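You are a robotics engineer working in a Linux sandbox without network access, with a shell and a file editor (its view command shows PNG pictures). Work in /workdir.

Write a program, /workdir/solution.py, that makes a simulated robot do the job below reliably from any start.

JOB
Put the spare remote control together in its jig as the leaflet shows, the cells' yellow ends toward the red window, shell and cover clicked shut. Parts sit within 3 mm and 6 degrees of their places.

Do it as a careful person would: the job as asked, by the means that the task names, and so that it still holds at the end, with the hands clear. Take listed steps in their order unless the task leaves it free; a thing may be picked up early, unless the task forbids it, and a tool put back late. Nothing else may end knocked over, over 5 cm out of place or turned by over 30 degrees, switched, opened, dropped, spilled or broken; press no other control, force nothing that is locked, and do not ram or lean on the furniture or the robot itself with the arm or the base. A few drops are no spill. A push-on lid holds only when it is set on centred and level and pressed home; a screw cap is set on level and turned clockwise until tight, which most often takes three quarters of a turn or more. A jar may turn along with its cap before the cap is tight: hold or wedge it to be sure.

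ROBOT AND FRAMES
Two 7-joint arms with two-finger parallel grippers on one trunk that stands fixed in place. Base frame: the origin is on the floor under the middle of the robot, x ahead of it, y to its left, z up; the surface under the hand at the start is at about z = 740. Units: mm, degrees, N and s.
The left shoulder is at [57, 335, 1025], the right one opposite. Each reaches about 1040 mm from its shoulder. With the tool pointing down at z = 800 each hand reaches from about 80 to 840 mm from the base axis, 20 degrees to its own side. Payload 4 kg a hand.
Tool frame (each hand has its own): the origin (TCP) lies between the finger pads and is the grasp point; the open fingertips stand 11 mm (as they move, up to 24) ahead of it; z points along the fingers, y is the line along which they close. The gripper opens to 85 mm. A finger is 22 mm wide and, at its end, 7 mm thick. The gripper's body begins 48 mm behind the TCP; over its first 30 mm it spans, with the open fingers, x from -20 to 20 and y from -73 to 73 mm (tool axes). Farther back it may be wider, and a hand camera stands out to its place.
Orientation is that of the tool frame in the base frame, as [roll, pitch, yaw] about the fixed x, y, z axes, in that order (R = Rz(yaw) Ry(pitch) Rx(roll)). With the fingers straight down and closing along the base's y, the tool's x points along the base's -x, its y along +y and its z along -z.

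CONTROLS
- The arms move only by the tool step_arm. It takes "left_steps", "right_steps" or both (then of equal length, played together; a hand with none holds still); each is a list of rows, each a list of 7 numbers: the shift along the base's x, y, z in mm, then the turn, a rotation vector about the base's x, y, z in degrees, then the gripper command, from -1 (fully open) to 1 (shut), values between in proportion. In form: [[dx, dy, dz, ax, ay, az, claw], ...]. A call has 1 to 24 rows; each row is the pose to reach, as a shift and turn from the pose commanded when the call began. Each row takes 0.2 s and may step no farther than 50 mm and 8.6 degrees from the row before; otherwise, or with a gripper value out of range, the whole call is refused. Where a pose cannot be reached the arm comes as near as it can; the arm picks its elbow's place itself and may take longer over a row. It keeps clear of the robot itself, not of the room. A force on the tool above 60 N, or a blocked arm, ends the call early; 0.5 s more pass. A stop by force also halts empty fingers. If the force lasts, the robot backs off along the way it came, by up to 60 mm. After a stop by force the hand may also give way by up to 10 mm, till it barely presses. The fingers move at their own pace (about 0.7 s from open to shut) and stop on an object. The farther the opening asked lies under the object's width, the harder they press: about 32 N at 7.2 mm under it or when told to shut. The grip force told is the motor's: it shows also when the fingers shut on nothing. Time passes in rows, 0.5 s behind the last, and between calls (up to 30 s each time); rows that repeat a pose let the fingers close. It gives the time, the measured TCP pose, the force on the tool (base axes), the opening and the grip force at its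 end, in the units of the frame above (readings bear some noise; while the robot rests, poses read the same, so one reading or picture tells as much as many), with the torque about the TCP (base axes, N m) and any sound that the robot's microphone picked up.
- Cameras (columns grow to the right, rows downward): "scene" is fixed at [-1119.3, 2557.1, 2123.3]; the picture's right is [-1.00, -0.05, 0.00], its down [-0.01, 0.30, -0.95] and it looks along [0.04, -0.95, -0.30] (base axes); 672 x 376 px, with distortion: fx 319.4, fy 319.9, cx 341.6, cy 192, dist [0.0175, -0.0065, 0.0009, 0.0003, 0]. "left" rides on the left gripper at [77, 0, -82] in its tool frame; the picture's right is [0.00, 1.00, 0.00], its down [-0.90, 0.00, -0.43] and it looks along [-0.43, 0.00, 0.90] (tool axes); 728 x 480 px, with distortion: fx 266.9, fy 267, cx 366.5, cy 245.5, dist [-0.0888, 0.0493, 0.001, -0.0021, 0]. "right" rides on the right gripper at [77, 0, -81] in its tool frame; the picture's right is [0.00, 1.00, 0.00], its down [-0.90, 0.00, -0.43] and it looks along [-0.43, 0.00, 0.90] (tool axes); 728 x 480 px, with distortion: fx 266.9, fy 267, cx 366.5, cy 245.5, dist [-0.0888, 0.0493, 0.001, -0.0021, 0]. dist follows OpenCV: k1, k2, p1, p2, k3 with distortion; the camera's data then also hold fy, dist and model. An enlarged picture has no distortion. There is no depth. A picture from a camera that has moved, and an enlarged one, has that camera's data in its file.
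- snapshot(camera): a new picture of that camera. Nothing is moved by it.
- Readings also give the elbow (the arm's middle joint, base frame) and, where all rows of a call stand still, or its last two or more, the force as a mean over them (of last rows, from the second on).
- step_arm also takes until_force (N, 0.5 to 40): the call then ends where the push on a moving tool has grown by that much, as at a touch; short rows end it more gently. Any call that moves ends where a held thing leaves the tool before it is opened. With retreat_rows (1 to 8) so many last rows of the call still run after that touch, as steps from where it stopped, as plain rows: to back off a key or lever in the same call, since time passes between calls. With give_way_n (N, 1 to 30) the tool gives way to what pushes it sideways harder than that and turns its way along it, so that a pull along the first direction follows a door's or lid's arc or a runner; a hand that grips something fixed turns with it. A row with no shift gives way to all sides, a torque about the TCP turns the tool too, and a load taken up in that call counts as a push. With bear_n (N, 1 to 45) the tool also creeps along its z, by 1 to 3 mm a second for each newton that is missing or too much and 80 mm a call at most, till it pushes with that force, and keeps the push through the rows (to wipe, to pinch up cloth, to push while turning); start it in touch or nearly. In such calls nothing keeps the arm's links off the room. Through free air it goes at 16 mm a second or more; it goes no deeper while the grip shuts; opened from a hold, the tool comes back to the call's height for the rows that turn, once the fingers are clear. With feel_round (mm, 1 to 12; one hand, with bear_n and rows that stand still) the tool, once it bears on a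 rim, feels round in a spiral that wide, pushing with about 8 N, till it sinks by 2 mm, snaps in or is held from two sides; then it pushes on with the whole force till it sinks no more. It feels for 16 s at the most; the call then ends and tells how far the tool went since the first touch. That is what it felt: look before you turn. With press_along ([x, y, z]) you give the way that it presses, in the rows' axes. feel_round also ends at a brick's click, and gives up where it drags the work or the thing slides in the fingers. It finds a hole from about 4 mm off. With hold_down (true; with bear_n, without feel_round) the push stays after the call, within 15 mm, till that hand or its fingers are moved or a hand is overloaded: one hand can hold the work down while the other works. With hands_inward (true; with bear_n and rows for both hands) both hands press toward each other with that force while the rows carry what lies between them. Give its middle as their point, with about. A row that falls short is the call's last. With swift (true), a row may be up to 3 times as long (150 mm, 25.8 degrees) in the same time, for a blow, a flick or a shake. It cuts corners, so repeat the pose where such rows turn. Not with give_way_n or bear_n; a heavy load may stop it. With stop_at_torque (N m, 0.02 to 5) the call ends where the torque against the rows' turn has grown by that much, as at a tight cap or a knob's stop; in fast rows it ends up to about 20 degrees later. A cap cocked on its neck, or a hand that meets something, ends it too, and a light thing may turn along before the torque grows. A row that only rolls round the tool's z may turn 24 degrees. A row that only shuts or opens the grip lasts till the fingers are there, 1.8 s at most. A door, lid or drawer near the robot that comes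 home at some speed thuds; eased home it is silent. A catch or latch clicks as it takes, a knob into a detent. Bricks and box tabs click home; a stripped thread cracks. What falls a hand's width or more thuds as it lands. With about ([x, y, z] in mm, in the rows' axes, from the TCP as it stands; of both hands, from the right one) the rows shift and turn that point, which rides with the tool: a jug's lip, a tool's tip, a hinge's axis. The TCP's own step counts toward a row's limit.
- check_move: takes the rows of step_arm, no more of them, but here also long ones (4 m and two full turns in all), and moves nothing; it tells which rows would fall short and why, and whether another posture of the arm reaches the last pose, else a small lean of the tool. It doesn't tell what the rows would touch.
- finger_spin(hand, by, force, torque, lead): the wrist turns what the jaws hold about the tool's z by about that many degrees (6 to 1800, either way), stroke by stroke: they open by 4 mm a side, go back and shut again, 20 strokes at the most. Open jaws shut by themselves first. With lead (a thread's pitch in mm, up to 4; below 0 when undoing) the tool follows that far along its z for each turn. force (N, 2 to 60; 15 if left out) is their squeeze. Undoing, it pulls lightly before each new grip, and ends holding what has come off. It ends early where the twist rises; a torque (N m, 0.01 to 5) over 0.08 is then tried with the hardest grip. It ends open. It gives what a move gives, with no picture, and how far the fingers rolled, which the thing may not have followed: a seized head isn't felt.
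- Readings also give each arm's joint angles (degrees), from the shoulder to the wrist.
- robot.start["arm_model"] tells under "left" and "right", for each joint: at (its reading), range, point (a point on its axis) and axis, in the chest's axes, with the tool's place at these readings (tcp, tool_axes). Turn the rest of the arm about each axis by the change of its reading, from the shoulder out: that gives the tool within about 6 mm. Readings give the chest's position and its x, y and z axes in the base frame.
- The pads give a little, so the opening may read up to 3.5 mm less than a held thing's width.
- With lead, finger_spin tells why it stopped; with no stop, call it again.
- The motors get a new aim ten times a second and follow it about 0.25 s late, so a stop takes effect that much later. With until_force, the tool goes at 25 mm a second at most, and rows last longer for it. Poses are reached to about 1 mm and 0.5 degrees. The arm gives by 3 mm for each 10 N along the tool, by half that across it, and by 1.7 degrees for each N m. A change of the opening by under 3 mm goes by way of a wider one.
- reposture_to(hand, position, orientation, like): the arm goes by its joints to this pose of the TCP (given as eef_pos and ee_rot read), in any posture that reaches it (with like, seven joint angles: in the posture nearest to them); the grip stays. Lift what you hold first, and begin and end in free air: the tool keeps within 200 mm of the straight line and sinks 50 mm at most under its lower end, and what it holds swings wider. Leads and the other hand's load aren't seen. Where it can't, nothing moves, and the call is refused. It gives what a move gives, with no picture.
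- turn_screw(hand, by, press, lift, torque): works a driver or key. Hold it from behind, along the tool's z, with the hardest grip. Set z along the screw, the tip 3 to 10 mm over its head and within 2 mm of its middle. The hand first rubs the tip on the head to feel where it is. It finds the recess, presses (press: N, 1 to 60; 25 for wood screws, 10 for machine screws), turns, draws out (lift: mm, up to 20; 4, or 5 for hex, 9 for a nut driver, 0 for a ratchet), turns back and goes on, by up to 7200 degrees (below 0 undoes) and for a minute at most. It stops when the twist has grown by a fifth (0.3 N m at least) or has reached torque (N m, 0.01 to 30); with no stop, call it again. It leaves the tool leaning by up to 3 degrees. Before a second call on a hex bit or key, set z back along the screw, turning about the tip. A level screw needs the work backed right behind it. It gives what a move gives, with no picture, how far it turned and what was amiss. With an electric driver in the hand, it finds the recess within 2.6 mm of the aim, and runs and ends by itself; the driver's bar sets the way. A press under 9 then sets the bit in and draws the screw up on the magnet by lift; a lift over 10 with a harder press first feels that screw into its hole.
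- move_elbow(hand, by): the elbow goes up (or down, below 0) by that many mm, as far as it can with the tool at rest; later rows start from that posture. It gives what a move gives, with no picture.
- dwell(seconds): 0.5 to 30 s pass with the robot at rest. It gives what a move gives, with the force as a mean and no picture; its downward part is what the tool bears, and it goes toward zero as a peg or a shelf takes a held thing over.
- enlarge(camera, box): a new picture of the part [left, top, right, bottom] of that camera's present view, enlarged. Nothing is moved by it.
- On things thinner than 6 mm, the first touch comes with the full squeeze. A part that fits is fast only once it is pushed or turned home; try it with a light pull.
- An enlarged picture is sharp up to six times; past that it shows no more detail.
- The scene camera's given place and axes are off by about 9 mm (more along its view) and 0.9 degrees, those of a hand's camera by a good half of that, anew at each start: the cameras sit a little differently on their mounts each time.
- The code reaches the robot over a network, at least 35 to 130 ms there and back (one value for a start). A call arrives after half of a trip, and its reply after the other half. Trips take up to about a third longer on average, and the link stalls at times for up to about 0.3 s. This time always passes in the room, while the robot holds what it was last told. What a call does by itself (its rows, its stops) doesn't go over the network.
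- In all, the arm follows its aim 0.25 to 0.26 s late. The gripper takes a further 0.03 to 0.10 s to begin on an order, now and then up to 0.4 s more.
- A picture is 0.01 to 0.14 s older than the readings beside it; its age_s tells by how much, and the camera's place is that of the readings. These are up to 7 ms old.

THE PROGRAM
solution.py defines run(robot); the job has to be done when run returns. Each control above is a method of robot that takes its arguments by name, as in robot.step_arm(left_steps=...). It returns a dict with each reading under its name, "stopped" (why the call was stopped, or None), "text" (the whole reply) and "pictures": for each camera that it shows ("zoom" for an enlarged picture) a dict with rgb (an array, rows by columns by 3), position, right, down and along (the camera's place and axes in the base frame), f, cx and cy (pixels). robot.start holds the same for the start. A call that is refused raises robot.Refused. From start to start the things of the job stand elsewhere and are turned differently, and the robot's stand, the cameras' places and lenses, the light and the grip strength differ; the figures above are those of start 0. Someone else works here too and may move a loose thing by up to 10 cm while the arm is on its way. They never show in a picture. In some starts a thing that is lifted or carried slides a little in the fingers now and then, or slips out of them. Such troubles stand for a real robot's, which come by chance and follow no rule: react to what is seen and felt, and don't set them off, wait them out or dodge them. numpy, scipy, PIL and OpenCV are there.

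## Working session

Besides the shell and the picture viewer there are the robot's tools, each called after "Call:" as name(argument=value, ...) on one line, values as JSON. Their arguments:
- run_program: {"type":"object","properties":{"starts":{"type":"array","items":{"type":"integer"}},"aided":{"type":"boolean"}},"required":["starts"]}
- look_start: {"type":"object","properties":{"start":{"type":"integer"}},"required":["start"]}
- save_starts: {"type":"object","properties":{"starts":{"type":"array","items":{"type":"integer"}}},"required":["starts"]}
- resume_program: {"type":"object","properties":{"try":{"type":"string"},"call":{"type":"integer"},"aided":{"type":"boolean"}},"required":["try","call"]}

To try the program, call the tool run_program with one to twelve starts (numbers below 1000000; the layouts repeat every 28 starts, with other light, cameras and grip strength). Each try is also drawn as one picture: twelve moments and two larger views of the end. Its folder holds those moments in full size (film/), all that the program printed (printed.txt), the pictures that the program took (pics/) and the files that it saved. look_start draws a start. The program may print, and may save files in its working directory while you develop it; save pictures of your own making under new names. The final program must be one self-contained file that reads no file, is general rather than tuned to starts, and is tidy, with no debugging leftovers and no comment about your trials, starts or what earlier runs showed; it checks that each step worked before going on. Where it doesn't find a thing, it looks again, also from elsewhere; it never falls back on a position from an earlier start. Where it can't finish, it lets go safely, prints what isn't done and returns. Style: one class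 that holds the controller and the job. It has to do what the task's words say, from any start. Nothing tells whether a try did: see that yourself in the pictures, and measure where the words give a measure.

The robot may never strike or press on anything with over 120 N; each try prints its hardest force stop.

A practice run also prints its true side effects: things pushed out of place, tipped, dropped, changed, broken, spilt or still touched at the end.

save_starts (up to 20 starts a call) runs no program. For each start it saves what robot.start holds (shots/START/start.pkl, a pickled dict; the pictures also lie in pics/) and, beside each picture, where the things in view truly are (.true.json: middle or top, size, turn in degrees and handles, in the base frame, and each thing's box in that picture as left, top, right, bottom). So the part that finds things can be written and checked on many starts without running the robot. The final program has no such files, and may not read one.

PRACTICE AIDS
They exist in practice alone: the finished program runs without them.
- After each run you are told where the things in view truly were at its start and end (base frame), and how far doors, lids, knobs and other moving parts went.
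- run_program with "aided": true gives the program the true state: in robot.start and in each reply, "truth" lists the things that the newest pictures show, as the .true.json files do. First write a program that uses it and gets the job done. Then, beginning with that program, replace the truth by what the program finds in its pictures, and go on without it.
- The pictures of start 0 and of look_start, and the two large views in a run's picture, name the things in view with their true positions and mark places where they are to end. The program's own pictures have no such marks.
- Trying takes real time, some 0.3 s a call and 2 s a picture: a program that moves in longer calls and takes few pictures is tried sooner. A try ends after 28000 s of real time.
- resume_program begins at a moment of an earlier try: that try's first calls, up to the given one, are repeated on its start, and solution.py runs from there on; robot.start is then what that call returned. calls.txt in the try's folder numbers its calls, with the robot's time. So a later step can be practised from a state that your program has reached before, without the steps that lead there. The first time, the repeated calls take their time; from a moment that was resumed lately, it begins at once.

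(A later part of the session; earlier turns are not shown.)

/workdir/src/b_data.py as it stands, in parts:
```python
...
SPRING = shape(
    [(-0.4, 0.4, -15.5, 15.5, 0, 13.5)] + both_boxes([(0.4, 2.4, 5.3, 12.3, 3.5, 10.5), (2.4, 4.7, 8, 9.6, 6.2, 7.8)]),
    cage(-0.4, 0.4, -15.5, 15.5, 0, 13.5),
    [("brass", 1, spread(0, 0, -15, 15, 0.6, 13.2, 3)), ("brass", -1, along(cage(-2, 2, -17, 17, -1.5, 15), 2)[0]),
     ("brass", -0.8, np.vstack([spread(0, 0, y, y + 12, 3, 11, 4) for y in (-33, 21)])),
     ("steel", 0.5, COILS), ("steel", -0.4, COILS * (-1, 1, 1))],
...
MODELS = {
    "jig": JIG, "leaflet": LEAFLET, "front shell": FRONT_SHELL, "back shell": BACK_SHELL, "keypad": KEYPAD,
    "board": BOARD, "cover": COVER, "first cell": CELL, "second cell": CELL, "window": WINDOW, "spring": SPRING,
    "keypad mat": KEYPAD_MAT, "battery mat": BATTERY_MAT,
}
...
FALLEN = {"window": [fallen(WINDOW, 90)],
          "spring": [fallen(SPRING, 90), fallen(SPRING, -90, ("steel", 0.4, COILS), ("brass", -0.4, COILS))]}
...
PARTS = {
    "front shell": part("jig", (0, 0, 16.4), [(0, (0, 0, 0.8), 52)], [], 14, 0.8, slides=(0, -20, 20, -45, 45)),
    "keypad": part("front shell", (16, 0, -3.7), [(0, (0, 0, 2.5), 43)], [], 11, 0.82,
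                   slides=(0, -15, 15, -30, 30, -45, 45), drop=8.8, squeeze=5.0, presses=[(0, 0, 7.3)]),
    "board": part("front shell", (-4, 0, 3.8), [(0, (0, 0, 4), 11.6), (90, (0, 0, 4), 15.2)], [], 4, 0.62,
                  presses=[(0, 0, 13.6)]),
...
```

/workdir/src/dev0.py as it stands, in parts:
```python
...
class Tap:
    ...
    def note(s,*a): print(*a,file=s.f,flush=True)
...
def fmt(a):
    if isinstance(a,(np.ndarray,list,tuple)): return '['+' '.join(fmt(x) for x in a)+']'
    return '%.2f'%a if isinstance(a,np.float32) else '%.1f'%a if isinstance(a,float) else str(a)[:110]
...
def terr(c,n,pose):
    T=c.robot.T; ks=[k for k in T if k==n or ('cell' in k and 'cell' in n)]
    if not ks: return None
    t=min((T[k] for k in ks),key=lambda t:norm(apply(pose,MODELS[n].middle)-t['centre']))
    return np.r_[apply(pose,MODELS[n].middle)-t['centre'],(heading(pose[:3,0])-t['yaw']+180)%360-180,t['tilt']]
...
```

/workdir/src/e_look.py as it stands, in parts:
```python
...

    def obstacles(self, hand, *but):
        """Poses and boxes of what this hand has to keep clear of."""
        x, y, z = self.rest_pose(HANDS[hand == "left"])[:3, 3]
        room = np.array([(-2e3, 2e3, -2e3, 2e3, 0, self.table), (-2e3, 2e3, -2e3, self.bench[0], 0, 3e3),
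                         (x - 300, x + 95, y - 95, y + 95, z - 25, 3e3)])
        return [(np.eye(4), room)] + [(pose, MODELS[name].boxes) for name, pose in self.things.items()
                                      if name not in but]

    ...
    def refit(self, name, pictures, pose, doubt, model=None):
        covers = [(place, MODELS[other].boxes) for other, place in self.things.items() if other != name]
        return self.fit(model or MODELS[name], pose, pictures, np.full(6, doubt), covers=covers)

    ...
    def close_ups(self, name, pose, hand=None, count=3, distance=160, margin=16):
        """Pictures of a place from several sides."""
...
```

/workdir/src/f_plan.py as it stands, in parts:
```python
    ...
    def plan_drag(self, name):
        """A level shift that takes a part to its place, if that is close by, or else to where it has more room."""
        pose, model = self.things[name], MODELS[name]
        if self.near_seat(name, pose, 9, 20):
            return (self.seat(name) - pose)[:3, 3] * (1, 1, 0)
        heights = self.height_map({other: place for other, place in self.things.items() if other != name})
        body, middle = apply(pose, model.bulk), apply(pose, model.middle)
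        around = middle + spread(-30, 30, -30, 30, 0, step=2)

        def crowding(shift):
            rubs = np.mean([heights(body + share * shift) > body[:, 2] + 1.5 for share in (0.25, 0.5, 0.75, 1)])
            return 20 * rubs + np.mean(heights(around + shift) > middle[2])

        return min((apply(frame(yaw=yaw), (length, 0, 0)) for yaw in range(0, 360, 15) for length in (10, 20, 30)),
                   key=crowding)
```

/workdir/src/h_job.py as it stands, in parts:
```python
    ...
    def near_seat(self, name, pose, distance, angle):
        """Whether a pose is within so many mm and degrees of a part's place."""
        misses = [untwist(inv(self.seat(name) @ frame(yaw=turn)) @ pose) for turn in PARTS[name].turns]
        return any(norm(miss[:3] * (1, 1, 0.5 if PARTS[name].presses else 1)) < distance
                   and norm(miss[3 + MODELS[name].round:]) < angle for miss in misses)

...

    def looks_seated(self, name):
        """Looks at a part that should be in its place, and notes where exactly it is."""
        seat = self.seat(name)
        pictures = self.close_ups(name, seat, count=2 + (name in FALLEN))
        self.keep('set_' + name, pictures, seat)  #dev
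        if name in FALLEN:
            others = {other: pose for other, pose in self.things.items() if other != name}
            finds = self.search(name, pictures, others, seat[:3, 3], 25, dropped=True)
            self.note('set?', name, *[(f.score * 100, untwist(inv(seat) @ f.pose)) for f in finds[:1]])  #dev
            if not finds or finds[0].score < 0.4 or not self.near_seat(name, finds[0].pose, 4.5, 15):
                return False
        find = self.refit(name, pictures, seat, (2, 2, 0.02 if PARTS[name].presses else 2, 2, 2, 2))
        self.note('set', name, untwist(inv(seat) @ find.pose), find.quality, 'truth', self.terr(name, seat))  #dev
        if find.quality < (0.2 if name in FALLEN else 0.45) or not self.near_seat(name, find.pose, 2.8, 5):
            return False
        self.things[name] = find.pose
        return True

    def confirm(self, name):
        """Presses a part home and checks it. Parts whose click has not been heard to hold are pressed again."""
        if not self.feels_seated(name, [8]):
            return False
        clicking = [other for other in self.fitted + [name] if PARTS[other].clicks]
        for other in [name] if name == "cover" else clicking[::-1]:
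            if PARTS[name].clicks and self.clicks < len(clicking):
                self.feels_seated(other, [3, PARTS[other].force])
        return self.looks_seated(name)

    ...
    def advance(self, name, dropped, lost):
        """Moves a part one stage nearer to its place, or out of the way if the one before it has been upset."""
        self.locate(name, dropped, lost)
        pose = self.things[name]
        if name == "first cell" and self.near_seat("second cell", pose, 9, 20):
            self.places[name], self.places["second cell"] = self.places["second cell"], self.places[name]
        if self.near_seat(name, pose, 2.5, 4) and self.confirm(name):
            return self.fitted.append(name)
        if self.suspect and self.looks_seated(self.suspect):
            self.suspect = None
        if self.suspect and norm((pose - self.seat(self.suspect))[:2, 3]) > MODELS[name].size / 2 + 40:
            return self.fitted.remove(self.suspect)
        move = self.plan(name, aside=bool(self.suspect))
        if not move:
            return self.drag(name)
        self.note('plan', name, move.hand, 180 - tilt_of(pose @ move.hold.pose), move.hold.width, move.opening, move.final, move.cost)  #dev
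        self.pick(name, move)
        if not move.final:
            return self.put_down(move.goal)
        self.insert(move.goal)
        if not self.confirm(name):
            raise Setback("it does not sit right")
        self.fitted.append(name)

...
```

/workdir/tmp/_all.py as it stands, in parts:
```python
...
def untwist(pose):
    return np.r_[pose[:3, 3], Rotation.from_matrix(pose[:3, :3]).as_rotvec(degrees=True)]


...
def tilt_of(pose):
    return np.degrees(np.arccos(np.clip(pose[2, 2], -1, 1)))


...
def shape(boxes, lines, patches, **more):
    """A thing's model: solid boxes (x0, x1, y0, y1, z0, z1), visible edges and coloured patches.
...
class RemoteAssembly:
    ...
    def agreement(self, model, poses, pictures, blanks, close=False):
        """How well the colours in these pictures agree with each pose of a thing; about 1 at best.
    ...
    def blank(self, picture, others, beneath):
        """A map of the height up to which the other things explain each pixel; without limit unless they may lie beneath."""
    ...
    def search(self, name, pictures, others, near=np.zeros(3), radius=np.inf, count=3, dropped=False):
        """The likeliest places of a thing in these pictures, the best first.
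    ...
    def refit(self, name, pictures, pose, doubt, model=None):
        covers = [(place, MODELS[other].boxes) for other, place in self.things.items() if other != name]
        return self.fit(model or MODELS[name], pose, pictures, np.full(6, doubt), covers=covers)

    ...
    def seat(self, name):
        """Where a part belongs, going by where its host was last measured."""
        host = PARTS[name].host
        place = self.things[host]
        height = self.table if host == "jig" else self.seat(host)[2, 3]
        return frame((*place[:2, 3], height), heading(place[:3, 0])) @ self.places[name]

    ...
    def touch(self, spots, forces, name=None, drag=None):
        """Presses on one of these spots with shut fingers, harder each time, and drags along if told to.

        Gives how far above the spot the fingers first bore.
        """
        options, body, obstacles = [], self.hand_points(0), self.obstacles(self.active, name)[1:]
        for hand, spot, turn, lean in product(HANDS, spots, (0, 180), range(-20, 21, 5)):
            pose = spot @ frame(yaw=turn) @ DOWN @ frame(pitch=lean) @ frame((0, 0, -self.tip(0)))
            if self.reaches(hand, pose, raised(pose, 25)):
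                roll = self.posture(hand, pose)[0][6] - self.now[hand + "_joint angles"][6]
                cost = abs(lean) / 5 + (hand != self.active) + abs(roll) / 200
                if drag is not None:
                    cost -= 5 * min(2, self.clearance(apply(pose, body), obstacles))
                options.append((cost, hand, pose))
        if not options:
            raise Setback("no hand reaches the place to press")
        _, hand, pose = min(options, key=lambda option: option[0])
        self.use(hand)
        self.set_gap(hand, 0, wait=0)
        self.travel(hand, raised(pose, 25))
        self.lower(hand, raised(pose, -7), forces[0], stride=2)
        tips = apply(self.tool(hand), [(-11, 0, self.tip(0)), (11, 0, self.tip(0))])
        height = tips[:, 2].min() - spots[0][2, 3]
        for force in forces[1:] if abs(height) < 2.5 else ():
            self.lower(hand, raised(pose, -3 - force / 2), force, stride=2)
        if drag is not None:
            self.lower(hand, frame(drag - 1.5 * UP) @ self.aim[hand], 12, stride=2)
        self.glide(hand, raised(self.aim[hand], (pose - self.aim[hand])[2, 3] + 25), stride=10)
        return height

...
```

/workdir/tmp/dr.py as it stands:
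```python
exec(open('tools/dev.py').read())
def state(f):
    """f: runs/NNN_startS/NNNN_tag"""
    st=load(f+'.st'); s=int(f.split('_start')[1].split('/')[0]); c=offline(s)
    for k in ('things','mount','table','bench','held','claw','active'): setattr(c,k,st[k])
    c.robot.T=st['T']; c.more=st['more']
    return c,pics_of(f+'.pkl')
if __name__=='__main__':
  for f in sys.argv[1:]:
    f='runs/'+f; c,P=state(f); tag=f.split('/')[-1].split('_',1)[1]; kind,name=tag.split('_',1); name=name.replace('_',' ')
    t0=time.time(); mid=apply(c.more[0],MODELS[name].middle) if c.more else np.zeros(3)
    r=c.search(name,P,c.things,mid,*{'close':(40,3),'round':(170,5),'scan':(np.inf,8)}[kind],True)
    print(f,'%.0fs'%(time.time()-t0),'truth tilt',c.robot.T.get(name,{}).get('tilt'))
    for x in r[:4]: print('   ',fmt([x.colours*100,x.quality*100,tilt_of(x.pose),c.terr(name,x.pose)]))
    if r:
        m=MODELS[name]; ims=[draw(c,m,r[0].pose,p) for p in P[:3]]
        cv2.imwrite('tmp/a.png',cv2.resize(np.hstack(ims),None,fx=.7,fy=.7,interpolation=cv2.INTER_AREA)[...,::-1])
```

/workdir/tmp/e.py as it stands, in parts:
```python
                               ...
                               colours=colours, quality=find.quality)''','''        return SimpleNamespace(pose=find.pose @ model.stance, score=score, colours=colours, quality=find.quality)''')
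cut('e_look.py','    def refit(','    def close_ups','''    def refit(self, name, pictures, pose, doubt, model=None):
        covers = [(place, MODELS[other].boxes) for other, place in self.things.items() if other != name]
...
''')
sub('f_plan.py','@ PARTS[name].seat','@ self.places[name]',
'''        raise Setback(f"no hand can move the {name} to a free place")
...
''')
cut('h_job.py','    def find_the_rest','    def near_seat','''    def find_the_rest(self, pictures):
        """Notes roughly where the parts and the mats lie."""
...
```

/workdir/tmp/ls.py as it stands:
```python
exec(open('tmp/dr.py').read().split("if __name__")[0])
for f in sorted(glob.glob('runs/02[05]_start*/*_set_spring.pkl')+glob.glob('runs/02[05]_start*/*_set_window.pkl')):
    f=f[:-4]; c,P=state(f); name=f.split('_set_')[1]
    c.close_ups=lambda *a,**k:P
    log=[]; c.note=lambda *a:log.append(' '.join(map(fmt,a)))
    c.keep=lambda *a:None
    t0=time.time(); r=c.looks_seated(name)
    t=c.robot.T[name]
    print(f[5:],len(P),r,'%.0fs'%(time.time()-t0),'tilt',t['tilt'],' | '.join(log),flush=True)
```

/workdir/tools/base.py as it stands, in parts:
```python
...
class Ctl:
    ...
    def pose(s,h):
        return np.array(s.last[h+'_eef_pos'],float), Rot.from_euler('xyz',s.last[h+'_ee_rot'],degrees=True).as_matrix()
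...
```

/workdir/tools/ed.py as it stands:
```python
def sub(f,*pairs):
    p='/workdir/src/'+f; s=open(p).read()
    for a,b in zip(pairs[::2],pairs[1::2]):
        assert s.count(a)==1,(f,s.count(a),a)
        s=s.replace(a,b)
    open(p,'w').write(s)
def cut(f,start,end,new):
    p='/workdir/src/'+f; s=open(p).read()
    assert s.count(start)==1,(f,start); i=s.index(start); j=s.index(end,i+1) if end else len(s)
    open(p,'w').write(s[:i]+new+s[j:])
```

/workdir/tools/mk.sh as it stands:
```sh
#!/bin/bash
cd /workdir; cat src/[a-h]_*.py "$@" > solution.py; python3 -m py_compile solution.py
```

```bash
cd /workdir; cat > tmp/ls2.py <<'EOF'
exec(open('tmp/dr.py').read().split("if __name__")[0])
for f in sorted(glob.glob('runs/0*_start*/*_set_spring.pkl')):
    f=f[:-4]
    try: c,P=state(f)
    except Exception as e: print(f,e); continue
    name='spring'; seat=c.seat(name); c.things.pop(name,None)
    find=c.refit(name,P,seat,2)
    bl=[np.zeros(p.image.shape[:2]) for p in P]
    col=c.agreement(SPRING,find.pose[None],P,bl,True)[0]
    r=c.search(name,P,c.things,seat[:3,3],25,dropped=True)
    t=c.robot.T[name]
    print(f[5:],len(P),'tilt',t['tilt'],fmt(c.terr(name,seat)),'refit',fmt(untwist(inv(seat)@find.pose)),'q %.2f col %.2f'%(find.quality,col),[('%.2f'%x.score,int(tilt_of(x.pose))) for x in r[:3]],flush=True)
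EOF
export OMP_NUM_THREADS=1; python3 tmp/ls2.py
```

```text
runs/015_start1/0327_set_spring 'bench'
runs/019_start1/0215_set_spring 'bench'
runs/019_start13/0221_set_spring 'bench'
runs/019_start24/0234_set_spring 'bench'
020_start28/0342_set_spring 2 tilt 0 [0.6 0.5 0.4 1.2 0.0] refit [-0.3 -0.6 1.1 0.1 -0.9 -0.6] q 0.69 col 0.32 [('0.57', 22), ('0.52', 8), ('0.47', 40)]
020_start30/0340_set_spring 2 tilt 0 [0.2 -0.2 0.4 0.2 0.0] refit [0.4 0.0 2.1 -0.1 -1.4 -0.3] q 0.46 col 0.69 [('0.53', 5), ('0.45', 29), ('0.41', 8)]
020_start32/0363_set_spring 2 tilt 13 [0.2 0.2 -6.6 0.1 13.0] refit [0.2 -0.5 0.2 0.2 0.1 -0.7] q 0.39 col 0.16 [('0.53', 20), ('0.41', 30), ('0.19', 43)]
025_start38/0427_set_spring 2 tilt 0 [0.9 0.9 0.4 -0.1 0.0] refit [0.2 -0.5 -0.6 -0.4 -0.8 -0.1] q 0.48 col 0.56 [('0.72', 2), ('0.58', 18), ('0.19', 89)]
025_start40/0407_set_spring 2 tilt 0 [0.6 0.7 0.4 0.9 0.0] refit [0.6 -0.0 0.6 0.8 -2.3 -0.5] q 0.46 col 0.87 [('0.45', 5), ('0.14', 90), ('0.12', 90)]
025_start41/0534_set_spring 2 tilt 90 [0.3 5.7 -2.6 -89.9 90.0] refit [0.6 -1.1 -1.0 0.3 0.1 2.2] q 0.36 col 0.50 [('0.67', 91), ('0.67', 107), ('0.61', 89)]
025_start42/0617_set_spring 2 tilt 91 [1.0 5.2 -3.6 89.8 91.0] refit [-0.0 0.1 -0.7 -0.2 -0.5 -3.5] q 0.37 col -0.13 [('0.71', 93), ('0.68', 97), ('0.65', 89)]
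```

```bash
cd /workdir; cat > tmp/e1.py <<'EOF'
exec(open('/workdir/tools/ed.py').read())
cut('h_job.py','    def looks_seated(self','    def confirm(self','''    def looks_seated(self, name):
        """Looks at a part that should be in its place, and notes where exactly it is."""
        seat = self.seat(name)
        pictures = self.close_ups(name, seat, count=2 + (name == "spring"))
        self.keep('set_' + name, pictures, seat)  #dev
        find = self.refit(name, pictures, seat, (2, 2, 0.02 if PARTS[name].presses else 2, 2, 2, 2))
        self.note('set', name, untwist(inv(seat) @ find.pose), find.quality, 'truth', self.terr(name, seat))  #dev
        if find.quality < (0.2 if name in FALLEN else 0.45) or not self.near_seat(name, find.pose, 2.8, 5):
            return False
        if name == "spring" and not self.spring_stands(pictures, find):
            return False
        self.things[name] = find.pose
        return True

    def spring_stands(self, pictures, find):
        """The spring can't be felt in its slot, so it must not show much more clearly in some other pose."""
        blanks = [self.blank(picture, {}, ()) for picture in pictures]
        score = (find.quality + self.agreement(SPRING, find.pose[None], pictures, blanks, True)[0]) / 2
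        rivals = self.search("spring", pictures, self.things_but("spring"), find.pose[:3, 3], 25, dropped=True)
        self.note('spring?', score * 100, *[(f.score * 100, untwist(inv(find.pose) @ f.pose)) for f in rivals[:1]])  #dev
        return score > 0.33 and all(rival.score < score + 0.15 or self.near_seat("spring", rival.pose, 4.5, 15)
                                    for rival in rivals[:1])

''')
sub('h_job.py','''        if self.suspect and self.looks_seated(self.suspect):
            self.suspect = None
        if self.suspect and norm((pose - self.seat(self.suspect))[:2, 3]) > MODELS[name].size / 2 + 40:
            return self.fitted.remove(self.suspect)
''','''        if self.suspect and norm((pose - self.seat(self.suspect))[:2, 3]) > MODELS[name].size / 2 + 40:
            if not self.confirm(self.suspect):
                return self.fitted.remove(self.suspect)
            self.suspect = None
''','''out of the way if the one before it has been upset.''','''out of the way while the one before it is suspect.''')
sub('e_look.py','''    def obstacles(self, hand, *but):
''','''    def things_but(self, name):
        return {other: pose for other, pose in self.things.items() if other != name}

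    def obstacles(self, hand, but=None):
''','''[(pose, MODELS[name].boxes) for name, pose in self.things.items()
                                      if name not in but]''','''[(pose, MODELS[name].boxes) for name, pose in self.things_but(but).items()]''',
'''[(place, MODELS[other].boxes) for other, place in self.things.items() if other != name]''','''self.obstacles(self.active, name)[1:]''')
sub('f_plan.py','''{other: place for other, place in self.things.items() if other != name}''','self.things_but(name)')
EOF
python3 tmp/e1.py; tools/mk.sh src/dev0.py src/dev5.py; grep -n "obstacles(" src/[a-h]_*.py | grep -v "def " | cut -c1-170; export OMP_NUM_THREADS=1; python3 tmp/ls.py | cut -c1-200
```

```text
src/c_motion.py:186:        start, obstacles = self.tool(hand), self.obstacles(hand)
src/e_look.py:46:        for place, boxes in self.obstacles(self.active, name):
src/e_look.py:66:        out, obstacles = heading(point - self.arm[hand].shoulder), self.obstacles(hand)
src/e_look.py:122:        covers = self.obstacles(self.active, name)[1:]
src/f_plan.py:25:        tool, obstacles = pose @ hold.pose, self.obstacles(hand, name)
src/f_plan.py:57:        model, obstacles, spots = MODELS[name], self.obstacles("left", name)[1:], []
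src/g_handle.py:127:        options, body, obstacles = [], self.hand_points(0), self.obstacles(self.active, name)[1:]
020_start28/0222_set_window 2 True 0s tilt 0 set window [-0.6 1.0 0.0 0.3 0.1 0.1] 0.70 truth [-0.2 -0.7 0.2 0.1 0.0]
020_start28/0231_set_window 2 True 0s tilt 0 set window [-0.8 1.3 -0.0 -0.4 -0.9 -0.2] 0.65 truth [-0.2 -0.7 0.2 0.1 0.0]
020_start28/0342_set_spring 2 True 4s tilt 0 set spring [-0.3 -0.6 1.1 0.1 -0.9 -0.6] 0.69 truth [0.6 0.5 0.4 1.2 0.0] | spring? 50.3 [57.5 [1.4 3.2 2.6 22.3 -1.1 1.4]]
020_start30/0201_set_window 2 True 0s tilt 0 set window [-0.1 -0.3 -0.0 0.2 0.3 0.2] 0.70 truth [-0.1 0.3 0.2 0.0 0.0]
020_start30/0210_set_window 2 True 0s tilt 0 set window [0.6 0.2 -0.0 -0.6 -1.8 0.6] 0.73 truth [-0.1 0.3 0.2 0.0 0.0]
020_start30/0340_set_spring 2 True 4s tilt 0 set spring [0.4 0.0 2.1 -0.1 -1.4 -0.3] 0.46 truth [0.2 -0.2 0.4 0.2 0.0] | spring? 57.7 [51.6 [0.6 0.1 1.2 -2.1 -3.4 1.0]]
020_start32/0247_set_window 2 True 0s tilt 0 set window [-0.4 -0.4 0.0 0.0 0.7 -0.1] 0.61 truth [1.2 -1.0 0.2 0.3 0.0]
020_start32/0257_set_window 2 True 0s tilt 0 set window [-0.1 -0.2 0.0 1.2 -1.3 0.2] 0.65 truth [1.2 -1.0 0.2 0.3 0.0]
020_start32/0363_set_spring 2 False 4s tilt 13 set spring [0.2 -0.5 0.2 0.2 0.1 -0.7] 0.39 truth [0.2 0.2 -6.6 0.1 13.0] | spring? 27.7 [53.4 [2.5 2.5 8.4 10.6 -17.5 -0.6]]
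020_start33/0221_set_window 2 True 0s tilt 0 set window [0.8 -1.0 0.0 0.2 -1.1 -0.3] 0.67 truth [0.6 0.0 0.2 0.2 0.0]
020_start33/0230_set_window 2 True 0s tilt 0 set window [-0.0 -1.1 -0.0 -1.5 1.3 1.0] 0.70 truth [0.6 0.0 0.2 0.2 0.0]
025_start37/0333_set_window 2 True 0s tilt 0 set window [0.3 -0.6 -0.0 -0.7 -2.1 0.6] 0.73 truth [0.7 -0.2 0.2 -0.3 0.0]
025_start38/0235_set_window 2 True 0s tilt 0 set window [-0.4 0.1 -0.0 0.2 -0.1 0.1] 0.75 truth [-0.2 -0.5 0.2 -0.3 0.0]
025_start38/0427_set_spring 2 True 4s tilt 0 set spring [0.2 -0.5 -0.6 -0.4 -0.8 -0.1] 0.48 truth [0.9 0.9 0.4 -0.1 0.0] | spring? 52.0 [65.5 [1.8 -0.8 3.2 -3.6 -3.6 1.3]]
025_start40/0299_set_window 2 True 0s tilt 0 set window [0.0 -1.2 -0.0 -0.3 -0.4 0.5] 0.73 truth [1.1 -0.7 0.2 -0.2 0.0]
025_start40/0407_set_spring 2 True 4s tilt 0 set spring [0.6 -0.0 0.6 0.8 -2.3 -0.5] 0.46 truth [0.6 0.7 0.4 0.9 0.0] | spring? 66.2 [49.9 [0.5 -0.3 0.9 -1.1 -2.1 -0.9]]
025_start41/0281_set_window 2 True 0s tilt 0 set window [-0.6 0.8 -0.0 -0.7 0.6 0.2] 0.71 truth [-1.0 -0.3 0.2 -0.0 0.0]
025_start41/0534_set_spring 2 False 4s tilt 90 set spring [0.6 -1.1 -1.0 0.3 0.1 2.2] 0.36 truth [0.3 5.7 -2.6 -89.9 90.0] | spring? 43.3 [68.5 [1.1 -1.0 14.9 -131.4 17.6 -108.0]]
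025_start42/0441_set_window 2 True 0s tilt 0 set window [-0.0 -0.9 -0.0 -0.9 0.1 0.2] 0.73 truth [0.7 0.0 0.2 0.1 0.0]
025_start42/0617_set_spring 2 False 4s tilt 91 set spring [-0.0 0.1 -0.7 -0.2 -0.5 -3.5] 0.37 truth [1.0 5.2 -3.6 89.8 91.0] | spring? 11.9 [74.5 [0.6 -0.7 10.6 -113.6 26.3 -106.9]]
```

Call:
run_program(starts=[43,44,45,46], aided=true)

```text
start 43: the program ran to its end; ended at 639 s after 251 calls; force stops 0; side effects: none; picture: runs/028_start43/film.png
truly, at the start (base frame, mm): front shell middle [640.0, 330.0, 757.0], turned -90.0 degrees; rubber keypad middle [720.0, 314.0, 757.0], turned -90.0 degrees; green circuit board middle [556.0, 214.0, 747.0], turned -84.0 degrees; red window middle [638.0, -274.0, 755.0], turned -88.0 degrees; spring contact middle [525.0, -296.0, 747.0], turned 1.0 degrees; back shell middle [760.0, -166.0, 759.0], turned 143.0 degrees; battery cell middle [611.0, -482.0, 747.0], turned 130.0 degrees; battery cell middle [584.0, -67.0, 747.0], turned -33.0 degrees; battery cover middle [745.0, -382.0, 746.0], turned 54.0 degrees; battery mat middle [711.0, -236.0, 753.0], turned -88.0 degrees; remote jig middle [680.0, 50.0, 755.0], turned -90.0 degrees
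truly, at the end (base frame, mm): front shell middle [681.0, 50.0, 760.0], turned -90.0 degrees; rubber keypad middle [684.0, 82.0, 763.0], turned -89.0 degrees; green circuit board middle [522.0, 267.0, 747.0], turned -84.0 degrees; red window middle [638.0, -274.0, 755.0], turned -88.0 degrees; spring contact middle [525.0, -296.0, 747.0], turned 1.0 degrees; back shell middle [760.0, -166.0, 759.0], turned 143.0 degrees; battery cell middle [611.0, -482.0, 747.0], turned 130.0 degrees; battery cell middle [584.0, -67.0, 747.0], turned -33.0 degrees; battery cover middle [745.0, -382.0, 746.0], turned 54.0 degrees; keypad mat middle [720.0, 330.0, 746.0], turned -90.0 degrees
Setback with the front shell: it slipped from the fingers
Setback with the keypad: it slipped from the fingers
Setback with the keypad: it slipped from the fingers
Setback with the keypad: the fingers missed the keypad
Setback with the keypad: the fingers missed the keypad
Setback with the keypad: the fingers missed the keypad
Setback with the keypad: the fingers missed the keypad
Stopped: dev stop
Not fitted: keypad, board, window, back shell, spring, first cell, second cell, cover
t 638.5 clicks 0 injected ['front shell', 'keypad']

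start 44: the program ran to its end; ended at 3389 s after 1448 calls; force stops 0; side effects: none; picture: runs/028_start44/film.png
truly, at the start (base frame, mm): front shell middle [527.0, 437.0, 757.0], turned -99.0 degrees; rubber keypad middle [604.0, 409.0, 757.0], turned -99.0 degrees; green circuit board middle [737.0, 456.0, 752.0], turned 67.0 degrees; red window middle [545.0, -215.0, 755.0], turned -90.0 degrees; spring contact middle [709.0, -20.0, 747.0], turned 153.0 degrees; back shell middle [700.0, -180.0, 759.0], turned -90.0 degrees; battery cell middle [477.0, -337.0, 747.0], turned 84.0 degrees; battery cell middle [569.0, -128.0, 752.0], turned -78.0 degrees; battery cover middle [771.0, -209.0, 746.0], turned 0.0 degrees; keypad mat middle [606.0, 425.0, 746.0], turned -99.0 degrees; remote jig middle [580.0, 100.0, 755.0], turned -90.0 degrees; battery mat middle [620.0, -180.0, 753.0], turned -90.0 degrees
truly, at the end (base frame, mm): front shell middle [580.0, 99.0, 760.0], turned -90.0 degrees; rubber keypad middle [579.0, 84.0, 757.0], turned -90.0 degrees; green circuit board middle [579.0, 103.0, 767.0], turned -90.0 degrees; red window middle [580.0, 15.0, 769.0], turned -90.0 degrees; spring contact middle [579.0, 184.0, 772.0], turned -90.0 degrees; back shell middle [580.0, 99.0, 773.0], turned -90.0 degrees; battery cell middle [588.0, 156.0, 773.0], turned -90.0 degrees; battery cell middle [571.0, 156.0, 773.0], turned -90.0 degrees; battery cover middle [662.0, 97.0, 744.0], turned 90.0 degrees; keypad mat middle [606.0, 425.0, 746.0], turned -99.0 degrees; battery mat middle [620.0, -180.0, 753.0], turned -90.0 degrees
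Setback with the keypad: it slipped from the fingers
Setback with the window: it slipped from the fingers
Setback with the back shell: it slipped from the fingers
Setback with the back shell: the back shell is not where it was
Setback with the spring: stopped in row 3 (right hand): the held thing left the tool; the commanded pose is now the measured one
Setback with the spring: it slipped from the fingers
Setback with the spring: it slipped from the fingers
Setback with the first cell: it slipped from the fingers
Setback with the cover: the cover is not where it was
Setback with the cover: it slipped from the fingers
Setback with the cover: the fingers missed the cover
Setback with the cover: the fingers missed the cover
Setback with the cover: the fingers missed the cover
Setback with the cover: the fingers missed the cover
Stopped: dev stop
Not fitted: cover
t 3388.7 clicks 3 injected ['keypad', 'window', 'back shell', 'spring', 'spring', 'first cell', 'cover']

start 45: the program ran to its end; ended at 2177 s after 1029 calls; force stops 0; side effects: rc cell0 on the floor; picture: runs/028_start45/film.png
truly, at the start (base frame, mm): front shell middle [540.0, 392.0, 757.0], turned -81.0 degrees; rubber keypad middle [621.0, 389.0, 757.0], turned -81.0 degrees; green circuit board middle [769.0, 456.0, 750.0], turned 119.0 degrees; red window middle [545.0, -215.0, 755.0], turned -90.0 degrees; spring contact middle [543.0, -304.0, 751.0], turned 21.0 degrees; back shell middle [663.0, -142.0, 758.0], turned 171.0 degrees; battery cell middle [463.0, -139.0, 747.0], turned -132.0 degrees; battery cell middle [700.0, 128.0, 747.0], turned -74.0 degrees; battery cover middle [733.0, -17.0, 744.0], turned -75.0 degrees; keypad mat middle [619.0, 404.0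, 746.0], turned -81.0 degrees; battery mat middle [620.0, -180.0, 753.0], turned -90.0 degrees; remote jig middle [580.0, 100.0, 755.0], turned -90.0 degrees; remote leaflet middle [875.0, 100.0, 873.0], turned -90.0 degrees
truly, at the end (base frame, mm): front shell middle [580.0, 99.0, 760.0], turned -90.0 degrees; rubber keypad middle [580.0, 84.0, 757.0], turned -90.0 degrees; green circuit board middle [580.0, 103.0, 767.0], turned -90.0 degrees; red window middle [580.0, 15.0, 769.0], turned -90.0 degrees; spring contact middle [580.0, 183.0, 772.0], turned -90.0 degrees; back shell middle [580.0, 99.0, 773.0], turned -90.0 degrees; battery cell middle [186.0, 718.0, 7.0], turned -65.0 degrees; battery cell middle [589.0, 156.0, 773.0], turned -90.0 degrees; battery cover middle [733.0, -17.0, 744.0], turned -75.0 degrees; keypad mat middle [619.0, 404.0, 746.0], turned -81.0 degrees; battery mat middle [620.0, -180.0, 753.0], turned -90.0 degrees
Setback with the keypad: it slipped from the fingers
Setback with the keypad: it slipped from the fingers
Setback with the back shell: it slipped from the fingers
Setback with the back shell: it slipped from the fingers
Setback with the back shell: it slipped from the fingers
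Setback with the second cell: it slipped from the fingers
Setback with the second cell: it slipped from the fingers
Setback with the second cell: the second cell is not to be seen
Setback with the second cell: the second cell is not to be seen
Setback with the second cell: the second cell is not to be seen
Setback with the second cell: the second cell is not to be seen
Stopped: dev stop
Not fitted: second cell, cover
t 2176.9 clicks 2 injected ['keypad', 'back shell', 'back shell', 'second cell']

start 46: the program ran to its end; ended at 1477 s after 687 calls; force stops 0; side effects: none; picture: runs/028_start46/film.png
truly, at the start (base frame, mm): front shell middle [590.0, 280.0, 757.0], turned -90.0 degrees; rubber keypad middle [670.0, 265.0, 757.0], turned -90.0 degrees; green circuit board middle [812.0, 329.0, 751.0], turned -41.0 degrees; red window middle [610.0, -350.0, 755.0], turned -88.0 degrees; spring contact middle [590.0, -378.0, 752.0], turned 79.0 degrees; back shell middle [753.0, 57.0, 750.0], turned -76.0 degrees; battery cell middle [691.0, -224.0, 752.0], turned 132.0 degrees; battery cell middle [654.0, -302.0, 752.0], turned 13.0 degrees; battery cover middle [459.0, -307.0, 744.0], turned -173.0 degrees; remote jig middle [630.0, 0.0, 755.0], turned -90.0 degrees; battery mat middle [684.0, -313.0, 753.0], turned -88.0 degrees; keypad mat middle [670.0, 280.0, 746.0], turned -90.0 degrees
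truly, at the end (base frame, mm): front shell middle [630.0, 0.0, 760.0], turned -90.0 degrees; rubber keypad middle [631.0, -16.0, 757.0], turned -90.0 degrees; green circuit board middle [631.0, 3.0, 767.0], turned -90.0 degrees; red window middle [631.0, -85.0, 769.0], turned -90.0 degrees; spring contact middle [630.0, 84.0, 772.0], turned -90.0 degrees; back shell middle [630.0, 0.0, 773.0], turned -90.0 degrees; battery cell middle [639.0, 56.0, 773.0], turned -90.0 degrees; battery cell middle [621.0, 56.0, 773.0], turned -90.0 degrees; battery cover middle [630.0, 60.0, 779.0], turned -89.0 degrees; keypad mat middle [670.0, 280.0, 746.0], turned -90.0 degrees; battery mat middle [684.0, -313.0, 753.0], turned -88.0 degrees
Setback with the keypad: it slipped from the fingers
Setback with the board: it slipped from the fingers
Setback with the window: it slipped from the fingers
Setback with the back shell: the back shell does not go into its place
Setback with the first cell: it slipped from the fingers
The remote control is assembled.
t 1476.8 clicks 4 injected ['keypad', 'board', 'window', 'first cell']
```

```bash
cd /workdir; cat tools/lg.sh; sed -n '/INJECT keypad/,$p' runs/028_start43/notes.txt | grep -v " miss " | cut -c1-190 | head -60
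```

```text
#!/bin/bash
# lg.sh run_start from to : log lines between two call numbers
awk -v a=$2 -v b=$3 '$1 ~ /^[0-9]+$/ {n=$1} n>=a && n<=b' runs/$1/log.txt | sed -E 's/stopped in row ([0-9]+) \([a-z]+ hand\): the force.*as mu[c]?/T\1/; s/ E [-0-9]+ [-0-9]+ [-0-9]+//; s/.until_force.: //' | grep -v enlarge | cut -c1-190
165 INJECT keypad 50
166 SETBACK keypad it slipped from the fingers
184 seen keypad [98.9 74.99 1.9 [0.3 0.6 0.2 0.1 2.0]]
184 located keypad [0.3 0.6 0.0 0.1 2.0]
184 plan keypad left 1.9 43 59 True 2.5
186 hover keypad [0.3 -0.3 0.6 0.5 -0.3 0.1] 1.00
190 grip keypad [-0.6 -0.0 -1.6 -0.0 -0.1 0.1] 38.3
191 SETBACK keypad the fingers missed the keypad
201 seen keypad [110.0 96.17 1.5 [-0.4 -0.1 0.1 0.2 2.0]]
201 located keypad [-0.4 -0.1 -0.3 0.2 2.0]
201 plan keypad left 1.5 43 59 True 2.5
204 hover keypad [0.2 0.1 0.6 0.5 -0.1 0.0] 0.99
208 grip keypad [-0.2 0.6 -0.3 0.1 -0.1 -0.1] 38.5
209 SETBACK keypad the fingers missed the keypad
219 seen keypad [108.4 92.79 1.5 [0.3 -0.3 0.9 0.7 1.0]]
219 located keypad [0.3 -0.3 0.6 0.7 1.0]
219 plan keypad left 1.5 43 59 True 2.5
222 hover keypad [0.3 -0.2 0.5 0.3 -0.3 0.1] 0.99
227 grip keypad [0.0 0.4 -1.6 -0.1 0.0 -0.1] 38.6
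228 SETBACK keypad the fingers missed the keypad
238 seen keypad [109.2 94.90 1.4 [0.1 -0.3 0.8 0.8 1.0]]
238 located keypad [0.1 -0.3 0.5 0.8 1.0]
238 plan keypad left 1.4 43 59 True 2.5
241 hover keypad [0.2 0.4 0.5 0.6 -0.1 0.1] 1.00
246 grip keypad [-0.1 0.4 -1.7 -0.1 0.1 -0.0] 38.4
247 SETBACK keypad the fingers missed the keypad
```

```bash
cd /workdir; sed -n '/SETBACK cover/,$p' runs/028_start44/notes.txt | grep -v " miss " | cut -c1-190 | head -50; echo; sed -n '/SETBACK second/,$p' runs/028_start45/notes.txt | grep -v " miss " | cut -c1-190 | head -30
```

```text
815 SETBACK cover the cover is not where it was
826 seen cover [83.1 66.03 3.5 [0.3 -0.3 -1.1 -0.1 5.0]]
826 located cover [0.3 -0.3 -1.1 -0.1 5.0]
826 plan cover right 6.5 52 68 True 0.7
829 hover cover [0.2 -0.2 1.2 0.6 0.7 0.1] 0.94
833 grip cover [0.2 -0.7 0.1 0.2 -0.1 0.2] 51.8
835 held cover [-0.1 -0.3 0.0 0.1 4.3 0.1] 0.79 [0.6 -0.7 1.4 0.4 3.0 -0.0] 0.93 51.8
837 INJECT cover 30
838 SETBACK cover it slipped from the fingers
859 seen cover [64.8 47.69 6.3 [-74.1 -35.8 47.8 -2.2 180.0]]
867 seen cover [63.0 53.70 4.2 [-82.2 31.6 38.6 179.1 180.0]]
875 seen cover [61.5 80.17 2.6 [0.2 -0.6 -3.3 -179.5 180.0]]
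884 seen cover [66.7 78.40 1.7 [-82.7 -28.1 36.8 0.8 180.0]]
893 seen cover [63.8 48.75 2.6 [-83.4 30.3 38.0 1.5 180.0]]
901 seen cover [61.5 77.70 3.4 [0.0 -0.5 -3.0 -179.5 180.0]]
909 seen cover [71.2 56.76 3.7 [-82.1 30.3 39.9 179.3 180.0]]
917 seen cover [58.1 78.99 3.2 [-0.1 -0.4 -3.8 -179.4 180.0]]
926 seen cover [74.0 61.26 0.4 [-81.1 -30.3 45.9 90.8 180.0]]
935 seen cover [65.3 47.51 5.2 [-79.2 -0.6 41.7 -88.8 180.0]]
943 seen cover [60.7 32.50 2.5 [-80.3 -4.5 43.2 -88.4 180.0]]
971 seen cover [55.7 49.43 1.6 [-82.2 -6.9 38.4 0.5 180.0]]
978 seen cover [59.2 55.35 1.3 [-82.3 -5.8 37.8 0.9 180.0]]
986 seen cover [55.0 20.76 2.4 [-82.3 -8.7 44.3 90.2 180.0]]
994 seen cover [56.8 24.15 1.2 [-84.0 -5.0 43.7 90.7 180.0]]
1002 seen cover [74.8 46.87 0.5 [-81.1 -7.0 41.9 -179.3 180.0]]
1002 located cover [-81.1 -7.0 43.2 -179.3 180.0]
1002 plan cover left 0.5 52 68 True 0.0
1004 hover cover [0.3 1.1 -0.1 -0.1 -0.0 -0.1] 0.30
1008 grip cover [-0.2 0.4 -0.3 -0.2 -0.1 -0.1] 41.9
1009 SETBACK cover the fingers missed the cover
1019 seen cover [56.4 49.62 1.6 [-82.2 -7.1 38.6 0.5 180.0]]
1036 seen cover [65.9 48.77 0.3 [-81.2 -8.9 45.8 90.9 180.0]]
1045 seen cover [61.4 61.93 5.3 [-81.7 -5.9 38.8 0.8 180.0]]
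1054 seen cover [71.8 46.60 10.4 [-72.1 -34.9 47.9 0.5 180.0]]
1062 seen cover [66.4 60.21 4.3 [-82.2 31.7 38.8 178.9 180.0]]
1070 seen cover [60.1 71.98 3.3 [-0.1 -0.6 -2.5 -179.5 180.0]]
1078 seen cover [54.1 46.34 3.1 [-82.5 -5.7 38.7 0.9 180.0]]
1106 seen cover [59.0 53.03 1.1 [-81.9 -6.9 39.1 -179.2 180.0]]
1114 seen cover [56.7 52.15 2.2 [-82.3 -6.9 38.4 -179.4 180.0]]
1122 seen cover [58.4 55.36 1.3 [-82.4 -4.9 37.6 0.9 180.0]]
1130 seen cover [57.8 48.52 0.7 [-81.9 -7.2 39.1 0.6 180.0]]
1138 seen cover [58.7 54.99 2.1 [-82.1 -7.7 39.1 0.3 180.0]]
1146 seen cover [57.2 49.94 1.4 [-82.3 -7.2 38.4 -179.5 180.0]]
1173 seen cover [57.7 55.69 2.6 [-82.6 -6.3 38.5 1.5 180.0]]
1173 located cover [-81.7 -5.9 38.8 0.8 180.0]
1173 plan cover left 0.5 60 76 False 5.7
1176 hover cover [-0.0 -0.7 -0.2 0.9 -0.3 -0.1] 0.48
1180 grip cover [-0.3 0.1 -0.3 0.0 0.2 -0.0] 50.5
1181 SETBACK cover the fingers missed the cover
1192 seen cover [56.3 48.09 1.3 [-82.3 -6.6 37.4 -179.0 180.0]]

547 SETBACK second cell it slipped from the fingers
570 seen second cell [82.9 76.79 0.1 [8.1 -8.0 0.9 -7.5 157.0]]
570 located second cell [8.1 -8.0 0.9 -7.5 157.0]
570 plan second cell left 0.1 14 24 True 0.0
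575 hover second cell [-0.1 -0.2 -0.4 0.0 0.6 0.3] 0.92
582 grip second cell [-0.2 -0.4 0.1 -0.0 0.0 0.2] 13.7
584 held second cell [-0.1 -0.0 -0.0 -0.0 1.5 -0.1] 0.90 [0.1 -0.1 -0.2 -0.0 1.6 -0.3] 0.90 13.7
584 INJECT second cell 3
585 SETBACK second cell it slipped from the fingers
603 seen second cell [26.1 46.83 0.1 [-16.4 3.9 7.9 179.5 6.0]]
631 seen second cell [17.6 34.51 43.8 [-51.0 -121.9 -6.5 -178.6 6.0]]
639 seen second cell [14.1 30.21 33.4 [-51.0 -126.6 -8.8 -178.8 6.0]]
647 seen second cell [12.2 22.24 43.9 [-50.4 -96.5 -9.3 7.3 6.0]]
656 seen second cell [24.3 49.91 1.4 [-17.9 9.5 6.0 179.7 6.0]]
683 seen second cell [21.8 38.27 0.3 [-50.6 -95.5 -15.8 0.0 6.0]]
691 seen second cell [17.6 32.12 35.6 [-47.8 -126.2 -6.3 -172.7 6.0]]
699 seen second cell [20.5 34.81 43.1 [-47.3 -121.8 -1.7 -170.2 6.0]]
708 seen second cell [9.4 36.75 0.7 [-50.9 -130.7 -20.2 -178.8 6.0]]
708 SETBACK second cell the second cell is not to be seen
737 seen second cell [10.6 22.38 42.7 [-50.4 -127.6 -7.9 -175.8 6.0]]
748 seen second cell [24.9 44.90 0.5 [-17.1 5.8 5.6 180.0 6.0]]
757 seen second cell [11.3 42.46 1.8 [-51.5 -126.8 -16.9 -179.9 6.0]]
766 seen second cell [28.6 54.81 2.0 [-18.2 6.4 5.7 179.9 6.0]]
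792 seen second cell [18.4 31.59 35.8 [-47.9 -124.8 -5.5 -172.5 6.0]]
801 seen second cell [18.7 29.96 0.9 [-47.7 -95.7 -15.7 -0.8 6.0]]
809 seen second cell [19.8 28.98 43.2 [-49.0 -125.5 -5.4 -176.9 6.0]]
818 seen second cell [17.6 34.66 3.1 [-15.4 0.6 14.9 -177.9 6.0]]
818 SETBACK second cell the second cell is not to be seen
848 seen second cell [14.0 28.76 39.4 [-51.1 -125.6 -8.3 -178.4 6.0]]
856 seen second cell [19.1 42.18 23.8 [-17.0 6.5 10.2 -179.1 6.0]]
```

```bash
cd /workdir; tools/lg.sh 028_start43 184 192; ls runs/028_start43/*.pkl | tail -8; cat tools/show.py | head -20; python3 tools/show.py tmp/a.png 1500 '028_start43/0184_close*'
```

```text
## seen keypad [98.9 74.99 1.9 [0.3 0.6 0.2 0.1 2.0]]
## located keypad [0.3 0.6 0.0 0.1 2.0]
## plan keypad left 1.9 43 59 True 2.5
185 t478 step l 2 P 682.7 81.7 822.5 R 178.9 -1.5 91.9 g 59.3 F -1 -1 -1 J 24 61 6 46 -4 72 -112  
## hover keypad [0.3 -0.3 0.6 0.5 -0.3 0.1] 1.00
187 t481 step l 9 P 683.4 82.1 787.8 R 178.9 -1.4 92.0 g 59.3 F -0 -1 0 J 24 63 6 48 -4 68 -112 {6} 
188 t482 step l 3 P 683.5 82.0 788.0 R 178.8 -1.4 92.0 g 59.3 F -0 -1 -0 J 24 63 6 48 -4 68 -112  
## miss [0.3 0.4 0.3] 48.5
189 t484 step l 3 P 683.5 82.0 788.0 R 178.8 -1.4 92.0 g 46.4 F -0 -0 -0 J 24 63 6 48 -4 68 -112  
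190 t490 step l 5 P 683.8 81.8 789.9 R 178.7 -1.4 92.0 g 38.3 F 0 -1 3 J 24 63 6 48 -4 68 -112  
## grip keypad [-0.6 -0.0 -1.6 -0.0 -0.1 0.1] 38.3
191 t492 step l 3 P 684.2 82.7 788.8 R 178.7 -1.4 92.0 g 59.1 F -0 -0 -0 J 24 63 6 49 -4 68 -112  
## SETBACK keypad the fingers missed the keypad
192 t493 step l 2 P 684.2 82.7 788.7 R 178.7 -1.4 92.0 g 59.1 F -0 -1 -1 J 24 63 6 49 -4 68 -112  
runs/028_start43/0149_round_keypad.pkl
runs/028_start43/0157_close_keypad.pkl
runs/028_start43/0165_held_keypad.pkl
runs/028_start43/0176_round_keypad.pkl
runs/028_start43/0184_close_keypad.pkl
runs/028_start43/0201_close_keypad.pkl
runs/028_start43/0219_close_keypad.pkl
runs/028_start43/0238_close_keypad.pkl
# show.py out.png width glob... : montage of saved pictures
exec(open('/workdir/tools/dev.py').read())
W=int(sys.argv[2]); ims=[]
for g in sys.argv[3:]:
    for f in sorted(glob.glob('/workdir/runs/'+g+'.pkl')):
        for p in pics_of(f):
            im=cv2.resize((255*np.clip(p.image/np.percentile(p.image,99),0,1)**.55).astype(np.uint8),(W,int(W*.66)),interpolation=cv2.INTER_AREA)
            cv2.putText(im,f.split('runs/')[1][:-4],(4,12),0,.4,(255,0,0)); ims.append(im)
n=max(1,1500//W); ims+=[ims[0]*0]*(-len(ims)%n)
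cv2.imwrite(sys.argv[1],np.vstack([np.hstack(ims[k:k+n]) for k in range(0,len(ims),n)])[...,::-1])
```

```bash
cd /workdir; python3 tools/show.py tmp/a.png 500 '028_start43/0184_close*' '028_start44/0875_close*'
```

```text
(no output)
```

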